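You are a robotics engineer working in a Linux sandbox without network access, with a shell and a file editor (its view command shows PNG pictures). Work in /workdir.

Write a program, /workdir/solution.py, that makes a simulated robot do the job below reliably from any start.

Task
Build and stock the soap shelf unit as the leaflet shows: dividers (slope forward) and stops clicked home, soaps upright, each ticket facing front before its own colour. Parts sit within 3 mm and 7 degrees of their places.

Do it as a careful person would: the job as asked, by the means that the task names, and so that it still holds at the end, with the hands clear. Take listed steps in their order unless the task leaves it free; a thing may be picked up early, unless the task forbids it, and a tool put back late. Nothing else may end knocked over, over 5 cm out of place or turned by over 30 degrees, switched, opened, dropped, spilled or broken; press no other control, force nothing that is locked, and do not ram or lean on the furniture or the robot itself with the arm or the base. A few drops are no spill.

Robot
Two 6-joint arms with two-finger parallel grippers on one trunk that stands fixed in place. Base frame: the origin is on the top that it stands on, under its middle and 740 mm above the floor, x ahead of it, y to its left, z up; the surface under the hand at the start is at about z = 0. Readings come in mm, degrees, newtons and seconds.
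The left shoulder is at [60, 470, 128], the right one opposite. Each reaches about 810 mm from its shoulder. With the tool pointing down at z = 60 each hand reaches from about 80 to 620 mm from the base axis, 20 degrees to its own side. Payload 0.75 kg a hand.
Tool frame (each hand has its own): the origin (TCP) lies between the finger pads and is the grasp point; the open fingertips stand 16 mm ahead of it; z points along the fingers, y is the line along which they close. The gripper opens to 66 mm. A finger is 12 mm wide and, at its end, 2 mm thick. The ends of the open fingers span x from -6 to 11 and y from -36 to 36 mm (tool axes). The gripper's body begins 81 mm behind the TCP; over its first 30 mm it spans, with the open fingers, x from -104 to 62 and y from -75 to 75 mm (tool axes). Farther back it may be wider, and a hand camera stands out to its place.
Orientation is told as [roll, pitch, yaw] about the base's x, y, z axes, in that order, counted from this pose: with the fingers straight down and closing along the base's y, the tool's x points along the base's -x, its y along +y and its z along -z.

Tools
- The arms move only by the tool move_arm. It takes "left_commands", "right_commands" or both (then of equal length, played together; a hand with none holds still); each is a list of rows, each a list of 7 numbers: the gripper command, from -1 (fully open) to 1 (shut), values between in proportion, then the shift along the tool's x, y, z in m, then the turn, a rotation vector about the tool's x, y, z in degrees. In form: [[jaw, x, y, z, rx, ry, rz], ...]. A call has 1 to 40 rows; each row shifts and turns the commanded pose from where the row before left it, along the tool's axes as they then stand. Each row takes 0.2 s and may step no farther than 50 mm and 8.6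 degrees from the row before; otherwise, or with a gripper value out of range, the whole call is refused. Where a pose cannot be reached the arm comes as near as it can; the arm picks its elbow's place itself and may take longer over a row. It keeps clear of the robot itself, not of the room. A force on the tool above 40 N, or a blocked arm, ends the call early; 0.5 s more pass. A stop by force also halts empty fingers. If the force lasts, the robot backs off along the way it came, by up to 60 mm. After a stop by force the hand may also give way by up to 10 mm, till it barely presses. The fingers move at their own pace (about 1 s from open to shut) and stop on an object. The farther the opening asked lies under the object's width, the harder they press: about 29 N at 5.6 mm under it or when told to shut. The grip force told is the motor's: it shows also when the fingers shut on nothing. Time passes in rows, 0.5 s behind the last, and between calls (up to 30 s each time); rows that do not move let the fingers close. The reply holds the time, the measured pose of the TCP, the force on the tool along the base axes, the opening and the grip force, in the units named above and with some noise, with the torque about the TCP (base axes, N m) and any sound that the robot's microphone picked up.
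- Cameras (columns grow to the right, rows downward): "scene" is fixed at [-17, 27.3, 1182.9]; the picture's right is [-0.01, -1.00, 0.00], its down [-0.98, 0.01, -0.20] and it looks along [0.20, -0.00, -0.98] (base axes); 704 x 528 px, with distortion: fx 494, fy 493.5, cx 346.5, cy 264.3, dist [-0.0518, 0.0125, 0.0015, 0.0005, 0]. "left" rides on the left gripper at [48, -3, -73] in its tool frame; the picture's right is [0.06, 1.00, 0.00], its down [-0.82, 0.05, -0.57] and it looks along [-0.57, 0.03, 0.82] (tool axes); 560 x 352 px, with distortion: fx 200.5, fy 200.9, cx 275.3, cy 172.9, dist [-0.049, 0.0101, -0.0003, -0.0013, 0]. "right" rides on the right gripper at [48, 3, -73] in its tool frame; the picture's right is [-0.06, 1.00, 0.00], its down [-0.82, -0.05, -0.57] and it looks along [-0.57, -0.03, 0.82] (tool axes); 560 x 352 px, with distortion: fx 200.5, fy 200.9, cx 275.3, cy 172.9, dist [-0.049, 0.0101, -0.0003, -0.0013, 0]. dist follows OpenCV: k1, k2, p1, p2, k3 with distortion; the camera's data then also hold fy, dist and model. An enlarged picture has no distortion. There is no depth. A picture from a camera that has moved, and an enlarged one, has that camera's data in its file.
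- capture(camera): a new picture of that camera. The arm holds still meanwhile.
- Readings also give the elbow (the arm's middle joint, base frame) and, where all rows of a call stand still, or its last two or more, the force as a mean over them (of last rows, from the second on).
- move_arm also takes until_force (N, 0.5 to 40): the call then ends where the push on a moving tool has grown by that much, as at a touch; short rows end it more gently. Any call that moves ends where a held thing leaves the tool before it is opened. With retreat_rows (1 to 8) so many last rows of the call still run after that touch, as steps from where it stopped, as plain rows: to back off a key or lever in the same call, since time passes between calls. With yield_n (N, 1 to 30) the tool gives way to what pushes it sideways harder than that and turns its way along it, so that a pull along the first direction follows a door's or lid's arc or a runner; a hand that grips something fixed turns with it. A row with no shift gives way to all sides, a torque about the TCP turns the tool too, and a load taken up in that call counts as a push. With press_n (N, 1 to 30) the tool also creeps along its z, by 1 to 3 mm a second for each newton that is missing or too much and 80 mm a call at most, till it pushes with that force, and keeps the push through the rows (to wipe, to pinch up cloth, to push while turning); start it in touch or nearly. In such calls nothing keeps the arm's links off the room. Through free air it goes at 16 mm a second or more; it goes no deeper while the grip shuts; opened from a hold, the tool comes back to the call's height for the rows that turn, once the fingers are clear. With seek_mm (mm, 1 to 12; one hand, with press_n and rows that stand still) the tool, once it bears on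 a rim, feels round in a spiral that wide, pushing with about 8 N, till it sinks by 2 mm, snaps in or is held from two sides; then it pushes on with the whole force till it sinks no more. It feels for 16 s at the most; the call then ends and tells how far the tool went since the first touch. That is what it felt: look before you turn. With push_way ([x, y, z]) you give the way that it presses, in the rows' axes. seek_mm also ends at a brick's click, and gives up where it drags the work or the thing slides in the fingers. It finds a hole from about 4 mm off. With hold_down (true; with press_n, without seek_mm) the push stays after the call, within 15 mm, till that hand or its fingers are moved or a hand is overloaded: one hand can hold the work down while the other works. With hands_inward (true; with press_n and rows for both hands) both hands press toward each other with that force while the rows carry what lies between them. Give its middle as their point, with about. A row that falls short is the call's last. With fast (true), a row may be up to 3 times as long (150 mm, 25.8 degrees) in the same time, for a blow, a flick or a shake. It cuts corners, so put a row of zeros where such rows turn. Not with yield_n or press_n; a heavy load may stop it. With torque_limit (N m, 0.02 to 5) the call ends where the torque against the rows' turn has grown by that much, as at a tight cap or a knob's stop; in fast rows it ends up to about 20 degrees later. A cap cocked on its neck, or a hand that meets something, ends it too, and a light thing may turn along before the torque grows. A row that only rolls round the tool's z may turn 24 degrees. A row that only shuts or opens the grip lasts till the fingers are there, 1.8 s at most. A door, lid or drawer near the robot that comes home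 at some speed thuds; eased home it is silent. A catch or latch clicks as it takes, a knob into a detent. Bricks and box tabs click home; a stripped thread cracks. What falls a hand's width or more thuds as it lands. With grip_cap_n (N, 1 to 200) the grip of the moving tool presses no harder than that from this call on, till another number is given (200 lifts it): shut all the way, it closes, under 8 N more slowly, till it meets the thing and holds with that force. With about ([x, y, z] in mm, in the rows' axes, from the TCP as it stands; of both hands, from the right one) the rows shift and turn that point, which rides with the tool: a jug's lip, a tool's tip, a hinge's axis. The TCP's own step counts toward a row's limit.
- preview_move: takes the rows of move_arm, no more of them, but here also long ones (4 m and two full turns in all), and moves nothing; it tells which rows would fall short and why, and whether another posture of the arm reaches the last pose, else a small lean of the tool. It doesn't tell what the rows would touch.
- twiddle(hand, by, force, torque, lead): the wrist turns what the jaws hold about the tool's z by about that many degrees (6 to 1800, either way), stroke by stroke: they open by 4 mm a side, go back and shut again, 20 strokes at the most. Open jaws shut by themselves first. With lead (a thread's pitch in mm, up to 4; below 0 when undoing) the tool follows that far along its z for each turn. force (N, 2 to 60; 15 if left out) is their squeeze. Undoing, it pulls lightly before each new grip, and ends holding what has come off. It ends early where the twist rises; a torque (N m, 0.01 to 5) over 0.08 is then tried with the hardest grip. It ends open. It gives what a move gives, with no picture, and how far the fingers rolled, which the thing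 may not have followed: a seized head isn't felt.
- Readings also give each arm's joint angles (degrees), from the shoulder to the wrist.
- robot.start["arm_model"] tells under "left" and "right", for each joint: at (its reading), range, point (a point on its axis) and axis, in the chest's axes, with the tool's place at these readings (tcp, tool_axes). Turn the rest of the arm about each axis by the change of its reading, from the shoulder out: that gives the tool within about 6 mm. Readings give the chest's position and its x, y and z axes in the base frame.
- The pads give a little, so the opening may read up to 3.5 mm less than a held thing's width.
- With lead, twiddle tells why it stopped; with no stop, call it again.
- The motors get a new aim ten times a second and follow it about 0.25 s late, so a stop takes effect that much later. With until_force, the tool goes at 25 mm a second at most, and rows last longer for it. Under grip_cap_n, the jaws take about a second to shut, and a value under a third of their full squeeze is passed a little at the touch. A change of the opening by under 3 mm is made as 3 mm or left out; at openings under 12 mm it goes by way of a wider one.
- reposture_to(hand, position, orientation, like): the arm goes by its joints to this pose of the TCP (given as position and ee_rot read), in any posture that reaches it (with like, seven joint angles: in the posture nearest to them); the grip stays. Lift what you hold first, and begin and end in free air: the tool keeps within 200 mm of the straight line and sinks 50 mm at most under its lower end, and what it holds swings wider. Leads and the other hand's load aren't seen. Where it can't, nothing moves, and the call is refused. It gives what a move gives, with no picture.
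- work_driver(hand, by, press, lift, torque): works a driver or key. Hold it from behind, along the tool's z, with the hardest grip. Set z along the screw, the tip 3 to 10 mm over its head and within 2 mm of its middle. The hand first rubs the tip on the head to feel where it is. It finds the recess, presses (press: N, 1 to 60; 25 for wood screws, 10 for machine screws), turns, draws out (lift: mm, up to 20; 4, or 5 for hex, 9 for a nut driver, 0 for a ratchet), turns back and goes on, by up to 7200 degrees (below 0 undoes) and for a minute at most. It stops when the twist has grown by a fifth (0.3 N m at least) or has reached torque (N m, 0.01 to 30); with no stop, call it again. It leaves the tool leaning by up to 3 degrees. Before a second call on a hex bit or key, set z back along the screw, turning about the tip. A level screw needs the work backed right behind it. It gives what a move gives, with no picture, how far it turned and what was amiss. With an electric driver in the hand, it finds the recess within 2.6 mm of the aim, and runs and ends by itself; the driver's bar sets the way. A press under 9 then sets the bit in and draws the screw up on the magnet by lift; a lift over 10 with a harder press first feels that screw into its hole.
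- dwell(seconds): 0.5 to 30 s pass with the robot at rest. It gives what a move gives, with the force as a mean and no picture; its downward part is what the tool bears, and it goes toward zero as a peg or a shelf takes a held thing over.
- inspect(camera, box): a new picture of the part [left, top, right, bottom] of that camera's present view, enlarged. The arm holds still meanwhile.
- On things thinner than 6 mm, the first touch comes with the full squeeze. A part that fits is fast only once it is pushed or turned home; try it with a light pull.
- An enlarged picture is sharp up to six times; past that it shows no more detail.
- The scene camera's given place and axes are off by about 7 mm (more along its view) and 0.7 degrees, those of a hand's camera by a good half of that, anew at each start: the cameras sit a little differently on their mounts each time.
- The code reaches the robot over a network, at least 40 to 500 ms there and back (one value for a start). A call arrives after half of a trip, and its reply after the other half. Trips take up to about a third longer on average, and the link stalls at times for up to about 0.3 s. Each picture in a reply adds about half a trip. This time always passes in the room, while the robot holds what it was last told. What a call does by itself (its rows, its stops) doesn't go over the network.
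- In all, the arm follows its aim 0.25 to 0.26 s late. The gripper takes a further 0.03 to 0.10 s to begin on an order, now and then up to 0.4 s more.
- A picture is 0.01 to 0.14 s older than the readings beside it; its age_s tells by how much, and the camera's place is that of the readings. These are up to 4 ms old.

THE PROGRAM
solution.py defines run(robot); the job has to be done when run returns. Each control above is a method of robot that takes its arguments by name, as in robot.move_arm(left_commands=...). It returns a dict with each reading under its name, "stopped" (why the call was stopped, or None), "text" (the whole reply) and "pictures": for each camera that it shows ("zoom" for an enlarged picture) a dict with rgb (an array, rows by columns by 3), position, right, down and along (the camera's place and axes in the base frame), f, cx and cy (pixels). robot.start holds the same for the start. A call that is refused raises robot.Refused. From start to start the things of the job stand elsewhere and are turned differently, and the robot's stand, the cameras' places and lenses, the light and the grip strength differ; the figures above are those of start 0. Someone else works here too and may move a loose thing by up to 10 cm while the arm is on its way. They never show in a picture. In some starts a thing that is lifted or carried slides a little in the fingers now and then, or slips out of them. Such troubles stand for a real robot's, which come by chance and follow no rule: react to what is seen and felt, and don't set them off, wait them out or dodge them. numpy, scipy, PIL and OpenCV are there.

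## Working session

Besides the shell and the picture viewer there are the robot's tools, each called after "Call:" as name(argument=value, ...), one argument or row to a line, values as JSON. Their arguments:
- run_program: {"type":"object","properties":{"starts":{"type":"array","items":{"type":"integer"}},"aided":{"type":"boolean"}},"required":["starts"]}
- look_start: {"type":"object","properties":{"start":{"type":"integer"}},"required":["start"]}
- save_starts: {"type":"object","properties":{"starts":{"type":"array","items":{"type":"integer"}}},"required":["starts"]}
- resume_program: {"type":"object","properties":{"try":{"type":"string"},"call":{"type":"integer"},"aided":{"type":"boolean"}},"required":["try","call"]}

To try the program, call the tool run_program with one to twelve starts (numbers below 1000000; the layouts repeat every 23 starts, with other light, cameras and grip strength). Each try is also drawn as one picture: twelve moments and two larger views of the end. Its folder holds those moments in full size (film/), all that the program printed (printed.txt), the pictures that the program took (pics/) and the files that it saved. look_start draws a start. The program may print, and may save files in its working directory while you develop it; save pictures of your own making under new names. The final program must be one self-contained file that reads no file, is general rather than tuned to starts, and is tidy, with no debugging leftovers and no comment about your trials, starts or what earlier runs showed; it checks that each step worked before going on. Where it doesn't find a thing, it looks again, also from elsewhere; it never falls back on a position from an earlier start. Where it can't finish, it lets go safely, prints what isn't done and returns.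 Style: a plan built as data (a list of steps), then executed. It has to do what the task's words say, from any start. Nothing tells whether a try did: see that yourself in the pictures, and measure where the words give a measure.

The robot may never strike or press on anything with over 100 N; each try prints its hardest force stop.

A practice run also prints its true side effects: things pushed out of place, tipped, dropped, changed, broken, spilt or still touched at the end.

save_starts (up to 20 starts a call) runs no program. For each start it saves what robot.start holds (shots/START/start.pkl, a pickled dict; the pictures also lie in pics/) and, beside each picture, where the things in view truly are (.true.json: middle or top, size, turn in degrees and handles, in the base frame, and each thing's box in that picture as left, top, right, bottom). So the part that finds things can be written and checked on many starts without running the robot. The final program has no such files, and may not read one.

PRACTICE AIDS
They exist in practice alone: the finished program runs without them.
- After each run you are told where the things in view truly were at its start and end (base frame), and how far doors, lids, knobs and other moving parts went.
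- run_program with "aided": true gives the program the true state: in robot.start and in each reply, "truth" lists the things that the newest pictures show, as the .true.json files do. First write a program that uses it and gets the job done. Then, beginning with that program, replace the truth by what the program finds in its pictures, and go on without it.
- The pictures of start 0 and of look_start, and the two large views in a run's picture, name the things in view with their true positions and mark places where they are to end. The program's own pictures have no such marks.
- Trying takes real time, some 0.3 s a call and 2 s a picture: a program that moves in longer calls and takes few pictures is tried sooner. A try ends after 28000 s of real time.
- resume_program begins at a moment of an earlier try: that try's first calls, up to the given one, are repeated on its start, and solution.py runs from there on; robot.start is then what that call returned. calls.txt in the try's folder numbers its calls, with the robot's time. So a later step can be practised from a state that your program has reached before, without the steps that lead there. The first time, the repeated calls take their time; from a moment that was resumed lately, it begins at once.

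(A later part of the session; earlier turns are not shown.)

```bash
cd /workdir && cat src/j_handling.py
```

```text
# ---------------------------------------------------------------- taking and putting

IN_SLOT = (0.5, 1.0, 1.5)


def squared(held, width_axis):
    """A held part's frame in the tool, with the faces that the fingers press on set true between them."""
    across = held[:3, width_axis] * np.sign(held[1, width_axis])
    true = twist(np.r_[0, 0, 0, np.degrees(np.cross(across, (0, 1, 0)))])
    held = frame(PINCH) @ true @ frame(-PINCH) @ held
    return shifted(held, (0, -held[1, 3], 0))


class Handler:
    """Moves the hands about and picks parts up, looking before each grip."""

    VIEWS = ((0, 70, 140, -80, 10), (-20, 80, 125, 0, 0), (-30, 70, 125, -45, 20))
    LOOKOUTS = (("right", 130, -60), ("right", 130, -280), ("right", 300, -400), ("right", 300, -170), ("left", 290, 40), ("left", 110, 170))
    AT_GRIP = (0.9, 0.9, 1.6, 1.3, 1.3, 0.8)

    def __init__(self, room, planner):
        self.room, self.planner = room, planner

    def park(self):
        for arm in self.room.arms.values():
            arm.park()

    def travel(self, arm, goal):
        for other in self.room.arms.values():
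            if other is not arm or not arm.aim_known:
                other.park()
        arm.follow(self.planner.route(arm, goal))

    def cameras(self):
        """Cameras to search with in turn: the scene camera over the clear bench, then both from each lookout of a hand."""
        self.park()
        yield "scene"
        for side, x, y in self.LOOKOUTS:
            self.travel(self.room.arms[side], tool_at((x, y, 230)))
            yield from (side, "scene")

    def calibrate(self, arm):
        """Learn how an arm and its camera truly stand from a few views of the base."""
        for number, (x, y, z, yaw, tilt) in enumerate(self.VIEWS):
            self.travel(arm, tool_at(self.room.frame_of("base")[:3, 3] + (x, y * arm.outward, z), yaw * arm.outward, tilt))
            if number == 0:
                self.room.first_look(arm.side)
            else:
                self.room.look(arm.side, "base")

    def locate(self, arm, part, doubt):
        """A resting part's frame as the hand's camera sees it; a soap may be off by some mm of doubt."""
        holder, picture = self.room.look(arm.side, part.holder)
        if part.shape.kind != "soap":
            return holder @ part.pose
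        fit = self.room.fit_resting(arm.side, picture, part, holder @ part.pose, doubt)
        if not self.room.shows(arm.side, picture, part, fit):
            self.room.lose(part)
            self.room.find_soaps(arm.side)
            raise Trouble("a soap is not where it was")
        part.pose = slid_on_level(part.pose, inverse(holder) @ fit.pose, part.shape.middle)
        return raised(holder @ part.pose, (fit.pose - holder @ part.pose)[2, 3])

    def seek(self, hop, haunts):
        """Look whether a lost part stands in one of the fixtures' places between which it was carried."""
        arm, part = self.room.arms[hop.side], hop.part
        for name, pose in haunts:
            if name in FIXTURES and not self.room.occupant(name, pose):
                part.holder, part.pose, part.home = name, pose, False
                self.travel(arm, raised(self.room.pose_of(part) @ hop.grip.tool, hop.grip.depth + 40))
                holder, picture = self.room.look(arm.side, name)
                slack = (4, 4, 4) if part.shape.kind == "soap" else IN_SLOT
                fit = self.room.fit_resting(arm.side, picture, part, holder @ pose, *slack)
                if self.room.shows(arm.side, picture, part, fit):
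                    part.pose = inverse(holder) @ fit.pose if part.shape.kind == "soap" else pose
                    self.room.parts.append(part)
                    return

    def lay_down(self, arm):
        """Lower a part that cannot be stood anywhere onto the table, as it hangs, and let go of it."""
        part, obstacles = arm.load, self.room.obstacles()
        corners = apply(self.room.pose_of(part), part.shape.solids[0].corners)
        lowest = np.r_[corners[:, :2].mean(0), corners[:, 2].min() - 1]
        tools = [shifted(arm.tool, np.r_[spot, 0] - lowest) for spot in self.planner.free_spots(part)]
        if not tools:
            raise Trouble("the table has no free spot")
        tool = min(tools, key=lambda tool: posture_cost(arm, tool, 40, False) + crowding_cost(obstacles, tool, WIDEST))
        self.travel(arm, raised(tool, 40))
        with contextlib.suppress(Trouble):
            arm.go(tool, step=5, free=False)
        arm.rest()
        arm.set_jaw(arm.width + 12)
        self.room.lose(part)
        arm.go(raised(arm.tool, 60), free=False)

    def take(self, hop):
        arm, part, grip = self.room.arms[hop.side], hop.part, hop.grip
        above = grip.depth + 12
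        arm.opening = grip.approach
        self.travel(arm, raised(self.room.pose_of(part) @ grip.tool, above + 16))
        tool = self.locate(arm, part, 6 if part.holder == "table" else 2) @ grip.tool
        arm.go(raised(tool, above))
        tool = self.locate(arm, part, 2.5) @ grip.tool
        arm.settle(raised(tool, above), (1.5, 1.5, 3, 1.5, 1.5, 1.5))
        arm.go(tool, step=8)
        pose = self.locate(arm, part, 1)
        arm.settle(pose @ grip.tool, self.AT_GRIP)
        if part.holder in FIXTURES:
            self.room.survey.loosen(part.holder, *((1.5, 0.5) if part.holder == "rack" else (0.3, 0.15)))
        self.shut_on(arm, part, grip, pose)
        arm.go(raised(arm.tool, 8), raised(arm.tool, 18), step=6, free=False)
        self.check_grip(arm)

    def shut_on(self, arm, part, grip, pose):
        """Grip a part that stands at a frame in the room."""
        arm.rest()
        before = arm.tool
        arm.set_jaw(0, grip_cap_n=grip.newtons)
        if not grip.holds(arm.width):
            self.room.lose(part)
            raise Trouble(f"the fingers missed a {part.shape.kind}")
        part.holder, part.home, arm.load, arm.grip = arm.side, False, part, grip
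        part.pose = squared(inverse(between(before, arm.tool, 0.5)) @ pose, int(grip.width == part.shape.length))

    def check_grip(self, arm):
        """Make sure that the part is still held."""
        part = arm.load
        if not arm.grip.holds(arm.width):
            self.room.lose(part)
            raise Trouble(f"a {part.shape.kind} slipped out")

    def note_seat(self, arm, held):
        """Take note of how the part sits in the fingers. If it has swivelled far, the carry has to be planned anew."""
        arm.load.pose = held
        if np.linalg.norm(untwist(arm.grip.tool @ held)[3:]) > 10:
            arm.grip = replace(arm.grip, tool=inverse(held))
            raise Trouble(f"a {arm.load.shape.kind} has swivelled in the fingers")

    def check_soap(self, arm, wide):
        """See how a soap sits in the fingers: by its edges, or else by its colour."""
        part, mount = arm.load, self.room.survey.mount(arm.side)
        picture = self.room.zoom(arm.side, wide, apply(inverse(mount) @ part.pose, part.shape.solids[0].corners), 22)
        fit = self.room.fit_held(arm.side, picture, part.pose)
        if fit.proof <= 0.5:
            scores = {angle: self.room.agreement(arm.side, wide, part, arm.tool @ swivelled(part.pose, angle)) for angle in range(-72, 73, 4)}
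            if max(scores.values()) < scores[0] + 0.08:
                return
            fit = self.room.fit_held(arm.side, wide, swivelled(part.pose, max(scores, key=scores.get)))
        self.note_seat(arm, fit.pose)

    def check_plate(self, arm, name, fixture):
        """See how a plate sits in the fingers. Their own camera sees it only on edge, so the other hand looks."""
        other = self.room.partner(arm)
        if (view := self.planner.side_view(other)) is not None:
            with other.visit(view):
                fit = self.room.fit_across(other.side, arm.load, name, fixture)
            if fit.proof > 0.5:
                self.note_seat(arm, fit.pose)


class Placing:
    """One go at standing a held part in a place."""

    PUSHES = (12, 18, 24, 29, 34)
    AT_GATE = (1.1, 1.1, 2.5, 1.0, 1.0, 0.7)
    AT_REST = (1.0, 0.8, 1.6, 1.5, 1.5, 1.5)

    def __init__(self, handler, hop, final):
        self.handler, self.room, self.final = handler, handler.room, final
        self.arm, self.part, self.place = self.room.arms[hop.side], hop.part, hop.place
        self.goal, self.rest = hop.goal, hop.rest
        self.holder, self.offset = self.room.frame_of(hop.place.holder), (0, 0)

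    def tool(self, x, z):
        """The tool's frame with the part at a point of its way."""
        return self.holder @ self.place.pose @ flat(*self.offset) @ frame((x, 0, z)) @ self.rest @ inverse(self.part.pose)

    def height(self):
        return -self.arm.miss(self.tool(0, 0))[2]

    def look(self):
        self.handler.check_grip(self.arm)
        self.holder, picture = self.room.look(self.arm.side, self.place.holder)
        return picture

    def feel_to(self, x, z):
        """Make a move that something may hold up."""
        with contextlib.suppress(Trouble):
            self.arm.go(self.tool(x, z), step=5, free=False)
        if not self.arm.clicked:
            self.handler.check_grip(self.arm)

    def look_in_hand(self, from_aside):
        """Look at the place, and at how the part sits in the fingers. A plate shows that only from aside."""
        picture = self.look()
        if self.part.shape.kind != "soap":
            if from_aside:
                self.handler.check_plate(self.arm, self.place.holder, self.holder)
        elif self.room.sees_foot(self.arm.side, picture):
            self.handler.check_soap(self.arm, picture)

    def seat_plate(self):
        """Enter the slot; a plate that has to click is pushed, harder each time, until it does."""
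        arm, click = self.arm, self.final and self.part.shape.clicks
        self.feel_to(*self.place.way[-1])
        if self.height() > 3.5 or self.final:
            arm.push(5)
        for newtons in self.PUSHES if click else ():
            if arm.clicked or not -4 < self.height() < 5.5:
                break
            arm.push(newtons)
        entered = self.height() < 3.5
        arm.rest()
        return arm.clicked or (entered and not click)

    def lower_soap(self):
        """Go down stage by stage, as long as nothing holds the soap up."""
        for x, z in self.place.way[2:]:
            self.feel_to(x, z)
            self.look()
            if self.height() > z + 4.5:
                return False
        self.offset = (0, 0)
        self.arm.settle(self.tool(*self.place.way[-1]), self.AT_REST, free=False)
        self.arm.rest()
        return self.height() < 6

    def lead_in(self):
        start, gate = self.place.way[:2]
        soap = self.part.shape.kind == "soap"
        self.handler.travel(self.arm, self.tool(*start))
        self.arm.clicked = False
        for offset in self.place.offsets:
            self.look_in_hand(from_aside=True)
            self.offset = offset
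            self.arm.go(self.tool(*start), self.tool(*gate))
            self.look_in_hand(from_aside=False)
            self.arm.settle(self.tool(*gate), self.AT_GATE)
            if self.lower_soap() if soap else self.seat_plate():
                return
            self.feel_to(*gate)
            self.arm.go(self.tool(*start))
        raise Trouble(f"a {self.part.shape.kind} does not go into its place")

    def carry_out(self):
        """Stand the part in its place and let go. Unless it has clicked, see that it stays there."""
        arm, part = self.arm, self.part
        self.lead_in()
        arm.set_jaw(arm.grip.release)
        part.holder, part.pose, part.home, arm.load = self.place.holder, self.goal, arm.clicked or self.final, None
        if part.holder in FIXTURES:
            self.room.survey.loosen(part.holder, 0.3, 0.15)
        tool = arm.tool
        arm.go(raised(tool, 14), raised(tool, arm.grip.depth + 22), step=8, free=False)
        if part.shape.kind == "soap":
            self.handler.locate(arm, part, 2)
        elif part.home and not arm.clicked:
            holder, picture = self.room.look(arm.side, part.holder)
            part.home = self.room.fit_resting(arm.side, picture, part, holder @ part.pose, *IN_SLOT).share > 0.4
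```

Call:
run_program(
  starts=[46,51,3],
  aided=true,
)

```text
start 46: the program ran to its end; ended at 1242 s after 795 calls; force stops 0; side effects: none; picture: runs/025_start46/film.png
truly, at the start (base frame, mm): green price ticket middle [132.0, 97.0, 23.0], turned -87.0 degrees; green soap carton middle [265.0, -370.0, 42.0], turned 88.0 degrees; green soap carton middle [381.0, -375.0, 42.0], turned 115.0 degrees; pink price ticket middle [136.0, 33.0, 23.0], turned -87.0 degrees; pink soap carton middle [180.0, -407.0, 42.0], turned -68.0 degrees; pink soap carton middle [413.0, -188.0, 42.0], turned -95.0 degrees; orange price ticket middle [129.0, 161.0, 23.0], turned -87.0 degrees; orange soap carton middle [292.0, -462.0, 42.0], turned 179.0 degrees; orange soap carton middle [404.0, -503.0, 42.0], turned 58.0 degrees; divider middle [262.0, 104.0, 35.0], turned -177.0 degrees; divider middle [298.0, 106.0, 35.0], turned -177.0 degrees; divider middle [334.0, 108.0, 35.0], turned -177.0 degrees; divider middle [370.0, 110.0, 35.0], turned -177.0 degrees; front stop middle [169.0, 163.0, 23.0], turned -87.0 degrees; back stop middle [216.0, 166.0, 36.0], turned -87.0 degrees; front stop middle [172.0, 99.0, 23.0], turned -87.0 degrees
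truly, at the end (base frame, mm): green price ticket middle [226.0, -86.0, 26.0], turned -90.0 degrees; green soap carton middle [300.0, -84.0, 60.0], turned 90.0 degrees; green soap carton middle [271.0, -86.0, 60.0], turned 90.0 degrees; pink price ticket middle [225.0, -150.0, 26.0], turned -90.0 degrees; pink soap carton middle [299.0, -149.0, 60.0], turned -90.0 degrees; pink soap carton middle [271.0, -149.0, 60.0], turned -90.0 degrees; orange price ticket middle [226.0, -214.0, 26.0], turned -90.0 degrees; orange soap carton middle [299.0, -214.0, 60.0], turned -90.0 degrees; orange soap carton middle [271.0, -215.0, 60.0], turned 90.0 degrees; divider middle [292.0, -246.0, 38.0], turned -90.0 degrees; divider middle [292.0, -182.0, 38.0], turned -90.0 degrees; divider middle [292.0, -118.0, 38.0], turned -90.0 degrees; divider middle [292.0, -54.0, 38.0], turned -90.0 degrees; front stop middle [255.0, -86.0, 26.0], turned -90.0 degrees; back stop middle [323.0, -86.0, 39.0], turned -90.0 degrees; front stop middle [255.0, -150.0, 26.0], turned -90.0 degrees
The unit is built and stocked.

start 51: the program ran to its end; ended at 1364 s after 766 calls; force stops 0; side effects: none; picture: runs/025_start51/film.png
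truly, at the start (base frame, mm): green price ticket middle [155.0, 255.0, 23.0], turned -87.0 degrees; green soap carton middle [433.0, -110.0, 42.0], turned 81.0 degrees; green soap carton middle [420.0, -193.0, 42.0], turned -174.0 degrees; pink price ticket middle [159.0, 192.0, 23.0], turned -87.0 degrees; pink soap carton middle [120.0, -11.0, 42.0], turned 113.0 degrees; pink soap carton middle [335.0, -236.0, 42.0], turned 178.0 degrees; orange price ticket middle [152.0, 319.0, 23.0], turned -87.0 degrees; orange soap carton middle [248.0, -243.0, 42.0], turned -134.0 degrees; orange soap carton middle [351.0, -376.0, 42.0], turned -130.0 degrees; divider middle [285.0, 263.0, 35.0], turned -177.0 degrees; divider middle [321.0, 265.0, 35.0], turned -177.0 degrees; divider middle [357.0, 267.0, 35.0], turned -177.0 degrees; divider middle [393.0, 269.0, 35.0], turned -177.0 degrees; front stop middle [191.0, 322.0, 23.0], turned -87.0 degrees; back stop middle [239.0, 324.0, 36.0], turned -87.0 degrees; front stop middle [195.0, 258.0, 23.0], turned -87.0 degrees
truly, at the end (base frame, mm): green price ticket middle [226.0, 64.0, 26.0], turned -90.0 degrees; green soap carton middle [298.0, 64.0, 60.0], turned -90.0 degrees; green soap carton middle [271.0, 63.0, 60.0], turned -90.0 degrees; pink price ticket middle [226.0, 1.0, 26.0], turned -90.0 degrees; pink soap carton middle [300.0, 1.0, 60.0], turned 90.0 degrees; pink soap carton middle [272.0, 1.0, 60.0], turned -90.0 degrees; orange price ticket middle [226.0, -64.0, 26.0], turned -90.0 degrees; orange soap carton middle [299.0, -64.0, 60.0], turned 89.0 degrees; orange soap carton middle [271.0, -64.0, 60.0], turned -90.0 degrees; divider middle [292.0, -96.0, 38.0], turned -90.0 degrees;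 divider middle [292.0, -32.0, 38.0], turned -90.0 degrees; divider middle [292.0, 32.0, 38.0], turned -90.0 degrees; divider middle [292.0, 96.0, 38.0], turned -90.0 degrees; front stop middle [255.0, 64.0, 26.0], turned -90.0 degrees; front stop middle [255.0, 0.0, 26.0], turned -90.0 degrees; front stop middle [255.0, -64.0, 26.0], turned -90.0 degrees
The unit is built and stocked.

start 3: the program ran to its end; ended at 1459 s after 701 calls; force stops 0; side effects: none; picture: runs/025_start3/film.png
truly, at the start (base frame, mm): green price ticket middle [184.0, 89.0, 23.0], turned -82.0 degrees; green soap carton middle [114.0, -60.0, 42.0], turned 59.0 degrees; green soap carton middle [330.0, -350.0, 42.0], turned 93.0 degrees; pink price ticket middle [194.0, 25.0, 23.0], turned -82.0 degrees; pink soap carton middle [265.0, -414.0, 42.0], turned -32.0 degrees; pink soap carton middle [159.0, -342.0, 42.0], turned -148.0 degrees; orange price ticket middle [175.0, 152.0, 23.0], turned -82.0 degrees; orange soap carton middle [143.0, -185.0, 42.0], turned -3.0 degrees; orange soap carton middle [446.0, -287.0, 42.0], turned 53.0 degrees; divider middle [313.0, 107.0, 35.0], turned -172.0 degrees; divider middle [349.0, 113.0, 35.0], turned -172.0 degrees; divider middle [384.0, 118.0, 35.0], turned -172.0 degrees; divider middle [420.0, 123.0, 35.0], turned -172.0 degrees; front stop middle [215.0, 158.0, 23.0], turned -82.0 degrees; back stop middle [262.0, 165.0, 36.0], turned -82.0 degrees; front stop middle [224.0, 94.0, 23.0], turned -82.0 degrees
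truly, at the end (base frame, mm): green price ticket middle [226.0, -86.0, 26.0], turned -90.0 degrees; green soap carton middle [299.0, -87.0, 60.0], turned 91.0 degrees; green soap carton middle [270.0, -85.0, 60.0], turned 90.0 degrees; pink price ticket middle [226.0, -150.0, 26.0], turned -90.0 degrees; pink soap carton middle [271.0, -149.0, 60.0], turned 90.0 degrees; pink soap carton middle [300.0, -151.0, 60.0], turned -90.0 degrees; orange price ticket middle [226.0, -214.0, 26.0], turned -90.0 degrees; orange soap carton middle [271.0, -213.0, 60.0], turned -90.0 degrees; orange soap carton middle [300.0, -214.0, 60.0], turned -90.0 degrees; divider middle [292.0, -246.0, 38.0], turned -90.0 degrees; divider middle [292.0, -182.0, 38.0], turned -90.0 degrees; divider middle [292.0, -118.0, 38.0], turned -90.0 degrees; divider middle [292.0, -54.0, 38.0], turned -90.0 degrees; front stop middle [255.0, -86.0, 26.0], turned -90.0 degrees; back stop middle [323.0, -86.0, 39.0], turned -91.0 degrees; front stop middle [255.0, -150.0, 26.0], turned -90.0 degrees
The unit is built and stocked.
```

```bash
cd /workdir && for s in 46 51 3; do echo == $s; grep -E "ACROSS|NO SIDE|TROUBLE|RECOVER|REVIEW|NOT SHOWN|LOSE|!!.*(force|block|reach)|END" runs/025_start$s/log.txt | cut -c1-220; done
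```

```text
== 46
  49    87   ACROSS divider [ 0.   0.4 -0.2  0.   0.   0. ] 73 0.23 0.44 from [231. -38. 159.] true-believed [ 3.1 -3.4 -0.7] yaw -90.0 tilt 0
  58   103 STEP END divider 1 from the right
  79   134   ACROSS divider [ 0.  -0.3 -0.4  0.2  0.   0. ] 127 0.46 0.62 from [231. -40. 160.] true-believed [ 3.4 -3.7 -0.4] yaw -90.0 tilt 0
  88   149 STEP END divider 2 from the right
 104   175   ACROSS divider [ 0.1 -1.4 -0.2 -1.4  0.  -0.2] 151 0.68 0.66 from [230. -38. 162.] true-believed [ 3.8 -3.2 -1.4] yaw -90.0 tilt 0
 114   191 STEP END divider 3 from the right
 132   226   ACROSS divider [ 0.   1.7 -0.8  1.4  0.   0. ] 145 0.56 0.73 from [-234.    3.  170.] true-believed [ 4.3 -2.  -0. ] yaw -90.0 tilt 1
 145   245   ACROSS divider [-0.2 -1.3  5.8 -0.7  0.   0.1] 181 0.76 0.76 from [-233.    2.  164.] true-believed [ 4.4 -3.1 -0.2] yaw -90.0 tilt 1
 154   259 STEP END divider 4 from the right
 174   296   ACROSS front stop [ 0.  -0.8  2.9 -0.3  0.  -0.1] 34 0.36 0.35 from [138. 247. 156.] 
 183   311 STEP END front stop of the orange lane
 200   338   ACROSS front stop [ 0.  -1.9  0.  -2.4  0.   0. ] 23 0.17 0.26 from [147. 181. 137.] true-believed [ 2.7 -1.9 -1. ] yaw -90.0 tilt 0
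 210   355 STEP END front stop of the pink lane
 227   386   ACROSS front stop [ 0.   1.4  4.9 -0.2  0.   0. ] 21 0.24 0.25 from [ 194. -134.  130.] true-believed [ 2.5 -2.2 -6.2] yaw -87.0 tilt 1
 253   434   ACROSS front stop [ 0.  -2.6 -0.3 -2.5  0.   0. ] 35 0.34 0.47 from [147. 181. 137.] true-believed [ 2.7 -1.9 -0.7] yaw -90.0 tilt 0
 262   449 STEP END front stop of the green lane
 281   478   ACROSS back stop [ 0.2 -3.8 -0.7 -0.8 -0.1  0.1] 87 0.93 0.81 from [-118.  201.  127.] 
 293   501   ACROSS back stop [0.2 4.2 6.1 1.5 0.  0.2] 91 0.91 0.77 from [-119.  200.  128.] 
 306   524   ACROSS back stop [0.  0.6 0.5 0.4 0.  0.2] 91 0.91 0.75 from [-144.  244.  143.] 
 318   546   ACROSS back stop [ 0.3 -1.6 -1.4 -1.7 -0.2  0.1] 94 0.93 0.79 from [-143.  244.  143.] 
 327   563 STEP END back stop of the orange lane
 344   588   ACROSS back stop [ 0.2  0.3  1.2  0.1 -0.1  0.1] 59 0.59 0.56 from [114. 204. 128.] 
 355   606 STEP END back stop of the pink lane
 376   636   ACROSS back stop [-0.3 -1.9 -0.6  0.4  0.2  0. ] 74 0.75 0.74 from [-152.  177.  128.] true-believed [10.2 -1.  -1.8] yaw -90.0 tilt 0
 389   658   ACROSS back stop [ 0.2  3.   5.5  0.2 -0.1  0.3] 99 0.93 0.81 from [-154.  176.  131.] true-believed [11.7 -2.6 -1.9] yaw -90.0 tilt 0
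 401   680   ACROSS back stop [ 0.2 -0.2  0.4  0.2 -0.1  0.2] 96 0.94 0.83 from [-152.  177.  129.] true-believed [11.4 -2.6 -2.1] yaw -91.0 tilt 1
 415   703   ACROSS back stop [-0.2 -2.7 -1.3 -2.1  0.1 -0.2] 84 0.91 0.72 from [149. 180. 132.] true-believed [12.1 -0.8 -0.6] yaw -90.0 tilt 1
 425   720 STEP END back stop of the green lane
 441   746   ACROSS ticket [ 0.  -0.4  0.7  0.9  0.  -0.3] 71 0.92 0.81 from [115. 205. 160.] true-believed [ 2.7 -2.7 -1.6] yaw -90.0 tilt 0
 454   766   ACROSS ticket [-0.2 -1.4  1.8 -1.4  0.1 -0.2] 72 0.97 0.95 from [114. 202. 163.] true-believed [4.5 0.2 0.6] yaw -90.0 tilt 2
 466   785   ACROSS ticket [ 0.   1.1 -0.2  7.   0.1 -0.2] 70 0.96 0.93 from [115. 203. 163.] true-believed [4.  0.5 0.7] yaw -90.0 tilt 6
 478   805   ACROSS ticket [ 0.   0.4 -0.4  0.7  0.   0. ] 69 0.95 0.86 from [115. 204. 163.] true-believed [4.  0.4 0.9] yaw -89.0 tilt 0
 487   819 STEP END orange ticket
 503   844   ACROSS ticket [-0.2 -2.1  0.7 -2.1  0.1 -0.2] 85 0.98 0.93 from [149. 182. 162.] true-believed [ 3.  -2.5 -1.6] yaw -90.0 tilt 0
 512   859 STEP END pink ticket
 528   884   ACROSS ticket [-0.1 -0.5  0.6  1.3  0.1 -0.3] 75 0.84 0.76 from [177. 153. 160.] true-believed [ 2.7 -2.9 -2.3] yaw -90.0 tilt 0
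 538   899 STEP END green ticket
 569   940 STEP END front orange soap
 598   977 STEP END front green soap
 630  1020 STEP END front pink soap
 689  1101 STEP END back orange soap
 723  1144 STEP END back green soap
 790  1231 STEP END back pink soap
 794  1237 REVIEW [('fo', -0.2, -0.5), ('fg', -0.1, 0.0), ('fp', -0.5, 0.9), ('bo', -0.7, 0.5), ('bg', 0.1, 1.6), ('bp', -0.8, 0.9)]
 795  1242 END real 1551 cpu 89
== 51
  47    90   ACROSS divider [-0.1  1.2 -1.6  0.5  0.   0.1] 179 0.76 0.71 from [-240.    4.  157.] true-believed [-2.6  0.2 -0.5] yaw -90.0 tilt 0
  72   141   ACROSS divider [0.  0.6 3.2 0.6 0.  0. ] 61 0.19 0.31 from [228.   2. 162.] true-believed [ 3.4  3.4 -2.4] yaw -90.0 tilt 2
  81   158 STEP END divider 1 from the right
  99   193   ACROSS divider [-0.1  0.7 -1.3  0.2  0.   0.1] 167 0.66 0.77 from [-239.    6.  155.] true-believed [1.9 3.1 0. ] yaw -90.0 tilt 0
 109   210 STEP END divider 2 from the right
 127   241   ACROSS divider [-0.1 -0.2 -1.2  0.5  0.   0.1] 147 0.59 0.71 from [-240.    4.  155.] true-believed [ 1.1  3.3 -0.4] yaw -90.0 tilt 0
 136   258 STEP END divider 3 from the right
 153   287   ACROSS divider [ 0.   0.3 -0.7  0.8  0.   0. ] 140 0.55 0.72 from [-236.  -37.  157.] true-believed [-0.1  3.1 -0.9] yaw -90.0 tilt 0
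 162   304 STEP END divider 4 from the right
 178   333   ACROSS front stop [ 0.  -0.7 -0.9  1.   0.   0. ] 32 0.29 0.43 from [ 182. -159.  135.] 
 186   350 STEP END front stop of the orange lane
 202   378   ACROSS front stop [ 0.   0.8 -3.3  0.7  0.   0. ] 29 0.27 0.31 from [ 180. -161.  135.] true-believed [-1.1  1.9 -1.8] yaw -89.0 tilt 1
 211   396 STEP END front stop of the pink lane
 229   426   ACROSS front stop [-0.1  1.  -1.1  1.   0.   0.2] 61 0.61 0.55 from [ 179. -158.  134.] true-believed [-1.   1.9 -0.1] yaw -90.0 tilt 0
 238   444 STEP END front stop of the green lane
 255   471   ACROSS back stop [ 0.3  0.4 -3.   1.5 -0.1 -0.1] 100 0.84 0.77 from [-211. -110.  126.] 
 267   494   ACROSS back stop [ 0.3 -0.2  6.2  0.3 -0.1 -0.1] 64 0.53 0.52 from [-214. -113.  122.] 
 278   514 STEP END back stop of the orange lane
 295   541   ACROSS back stop [ 0.1  0.7  1.6 -0.5 -0.1 -0.1] 90 0.87 0.89 from [-254. -141.  136.] 
 304   559 STEP END back stop of the pink lane
 321   588   ACROSS back stop [ 0.   0.8 -2.1 -0.3  0.1 -0.2] 96 0.93 0.95 from [-229. -180.  141.] true-believed [ 3.4  1.3 -0.3] yaw -90.0 tilt 0
 333   612   ACROSS back stop [ 0.1 -1.6  6.7  0.   0.  -0.1] 82 0.86 0.89 from [-226. -184.  143.] true-believed [ 5.1  2.5 -1.2] yaw -90.0 tilt 1
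 345   637   ACROSS back stop [ 0.1  0.2  0.1  0.7  0.  -0.1] 96 0.95 0.96 from [-228. -181.  143.] true-believed [ 5.   2.3 -1.9] yaw -89.0 tilt 0
 357   661   ACROSS back stop [ 0.   3.8  0.7  4.1  0.1 -0.2] 94 0.94 0.95 from [-225. -181.  142.] true-believed [ 3.8  2.  -1.5] yaw -89.0 tilt 5
 369   685   ACROSS back stop [ 0.2  0.8 -2.4  2.5  0.  -0.1] 94 0.90 0.91 from [-225. -181.  140.] true-believed [ 4.4  2.4 -1.7] yaw -89.0 tilt 1
 381   709   ACROSS back stop [ 0.  -0.7 -0.2 -1.8  0.  -0.2] 98 0.97 0.96 from [-226. -180.  140.] true-believed [ 5.   1.4 -1.6] yaw -89.0 tilt 1
 392   731 STEP END back stop of the green lane
 410   762   ACROSS ticket [-0.1  0.2  3.2  2.9  0.   0.1] 60 0.64 0.67 from [ 207. -126.  164.] true-believed [-1.8  1.3 -0.9] yaw -90.0 tilt 0
 424   786   ACROSS ticket [-0.1 -0.1  1.1  0.9  0.   0.1] 59 0.63 0.70 from [ 207. -127.  158.] true-believed [-1.6  1.2 -0.9] yaw -90.0 tilt 3
 437   809   ACROSS ticket [-0.2  0.1 -0.6 -1.2  0.1  0.1] 65 0.78 0.80 from [ 206. -126.  159.] true-believed [-0.8  0.3  0.5] yaw -90.0 tilt 3
 450   832   ACROSS ticket [-0.2  0.5 -0.2  1.2  0.   0.2] 69 0.82 0.79 from [ 207. -125.  160.] true-believed [-0.4  1.1  0.3] yaw -90.0 tilt 1
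 464   856   ACROSS ticket [-0.1 -0.3 -1.2  0.1  0.   0.1] 69 0.74 0.78 from [ 207. -128.  156.] true-believed [-0.2  0.2  0.6] yaw -90.0 tilt 3
 474   874 STEP END orange ticket
 490   902   ACROSS ticket [-0.1  1.6 -1.5  3.2  0.   0.1] 66 0.66 0.63 from [ 209. -124.  160.] true-believed [-2.8  0.7  0.3] yaw -90.0 tilt 0
 499   919 STEP END pink ticket
 515   946   ACROSS ticket [0.  1.3 0.2 0.3 0.  0.2] 74 0.80 0.75 from [ 183. -163.  160.] true-believed [-3.3  0.9 -1.3] yaw -89.0 tilt 0
 524   963 STEP END green ticket
 555  1012 STEP END front orange soap
 617  1110 STEP END front green soap
 647  1158 STEP END front pink soap
 677  1208 STEP END back orange soap
 733  1304 STEP END back green soap
 761  1350 STEP END back pink soap
 765  1357 REVIEW [('fo', 0.4, -0.0), ('fg', 0.1, -1.0), ('fp', 1.3, 0.4), ('bo', -0.3, -0.3), ('bg', -0.4, -0.6), ('bp', 1.1, 0.4)]
 766  1364 END real 1627 cpu 87
== 3
  50   111   ACROSS divider [0.  1.2 0.  0.7 0.  0. ] 77 0.25 0.42 from [238.   0. 164.] true-believed [-3.  -3.1 -0.4] yaw -90.0 tilt 0
  61   134 STEP END divider 1 from the right
  78   170   ACROSS divider [ 0.   1.  -1.5 -0.1  0.   0. ] 95 0.30 0.48 from [234. -40. 165.] true-believed [-1.4 -3.  -0.9] yaw -90.0 tilt 0
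  87   190 STEP END divider 2 from the right
 104   227   ACROSS divider [0.  1.  2.2 0.6 0.  0. ] 123 0.54 0.54 from [-228.   49.  167.] true-believed [ 0.8 -1.8 -0.9] yaw -90.0 tilt 0
 131   285   ACROSS divider [ 0.  -0.1  3.4  1.2  0.   0. ] 107 0.28 0.46 from [232. -41. 168.] true-believed [-0.  -2.5 -0.1] yaw -90.0 tilt 2
 141   306 STEP END divider 3 from the right
 158   344   ACROSS divider [ 0.   1.1 -1.6  1.5  0.   0. ] 111 0.47 0.52 from [-229.   50.  165.] true-believed [ 0.4 -0.6 -0.7] yaw -90.0 tilt 0
 167   364 STEP END divider 4 from the right
 184   404   ACROSS front stop [ 0.  -1.  -0.7  0.2  0.   0. ] 28 0.26 0.45 from [144. 247. 158.] true-believed [-1.7 -0.2  0. ] yaw -90.0 tilt 0
 195   428 STEP END front stop of the orange lane
 211   460   ACROSS front stop [ 0.  -0.4 -0.7 -1.8  0.   0. ] 36 0.32 0.33 from [153. 180. 143.] true-believed [-1.  -1.6 -0.4] yaw -90.0 tilt 0
 221   482 STEP END front stop of the pink lane
 238   518   ACROSS front stop [ 0.1  1.9 -1.3  1.6 -0.1  0. ] 78 0.88 0.91 from [-217. -182.  152.] true-believed [ 0.2 -1.9 -0.6] yaw -82.0 tilt 0
 263   576   ACROSS front stop [ 0.  -2.1 -1.5 -0.9  0.   0. ] 28 0.26 0.45 from [150. 183. 141.] true-believed [ 0.1  0.3 -0. ] yaw -90.0 tilt 0
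 273   598 STEP END front stop of the green lane
 289   630   ACROSS back stop [ 0.4 -3.2 -1.5 -1.1 -0.2  0.2] 98 0.93 0.80 from [-119.  204.  134.] 
 301   657 STEP END back stop of the orange lane
 317   688   ACROSS back stop [-0.1  0.3  0.9 -0.5  0.  -0.1] 75 0.68 0.63 from [118. 206. 135.] 
 326   710 STEP END back stop of the pink lane
 345   745   ACROSS back stop [ 0.6 -3.  -1.3 -2.  -0.3  0.3] 85 0.84 0.83 from [-151.  180.  133.] true-believed [ 5.8 -0.5 -0.5] yaw -90.0 tilt 0
 358   774   ACROSS back stop [ 0.5  4.3  8.   2.3 -0.2  0.2] 77 0.76 0.71 from [-151.  182.  133.] true-believed [ 7.8 -2.7 -2.4] yaw -90.0 tilt 2
 371   803   ACROSS back stop [ 0.   0.  -0.2  0.1  0.   0.1] 88 0.84 0.78 from [-152.  181.  133.] true-believed [ 6.8 -2.1 -1.9] yaw -90.0 tilt 0
 384   832   ACROSS back stop [ 0.5 -1.4 -1.3 -1.8 -0.3  0.3] 84 0.78 0.73 from [-152.  181.  132.] true-believed [ 6.5 -1.7 -0.5] yaw -91.0 tilt 0
 396   859   ACROSS back stop [ 0.4  0.2  0.   0.6 -0.2  0.1] 88 0.83 0.82 from [-152.  181.  133.] true-believed [ 6.1 -1.2 -0.4] yaw -91.0 tilt 2
 407   884 STEP END back stop of the green lane
 423   916   ACROSS ticket [-0.3 -1.2  0.3 -1.5  0.2 -0.3] 81 0.99 0.96 from [117. 206. 170.] true-believed [-3.6 -0.6 -1.4] yaw -90.0 tilt 0
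 435   942   ACROSS ticket [-0.1 -0.6  1.3  2.4  0.   0. ] 76 0.98 0.97 from [118. 206. 167.] true-believed [-0.8  3.5  1.7] yaw -89.0 tilt 4
 448   968   ACROSS ticket [ 0.  -0.1 -0.3  0.6  0.   0.1] 77 0.99 0.98 from [118. 204. 166.] true-believed [-0.8  3.4  1.8] yaw -89.0 tilt 2
 461   995   ACROSS ticket [ 0.   0.2  0.7  0.6 -0.1  0.1] 83 1.00 1.00 from [118. 204. 167.] true-believed [-0.4  3.3  2.1] yaw -90.0 tilt 2
 470  1014 STEP END orange ticket
 486  1046   ACROSS ticket [-0.2 -1.5 -0.6 -0.8  0.1 -0.2] 82 0.93 0.83 from [154. 179. 169.] true-believed [-2.   0.1 -0.7] yaw -90.0 tilt 0
 495  1065 STEP END pink ticket
 514  1102   ACROSS ticket [-0.2 -1.5 -0.5 -2.2  0.1 -0.1] 65 0.65 0.72 from [181. 151. 167.] true-believed [-0.9  0.3 -0.1] yaw -90.0 tilt 0
 523  1120 STEP END green ticket
 554  1177 STEP END front orange soap
 583  1229 STEP END front green soap
 612  1283 STEP END front pink soap
 641  1341 STEP END back orange soap
 669  1395 STEP END back green soap
 696  1446 STEP END back pink soap
 700  1453 REVIEW [('fo', -0.3, 0.7), ('fg', -0.2, 0.2), ('fp', -0.3, 0.8), ('bo', 0.2, 0.5), ('bg', -0.8, -1.4), ('bp', 0.2, -1.3)]
 701  1459 END real 1684 cpu 76
```

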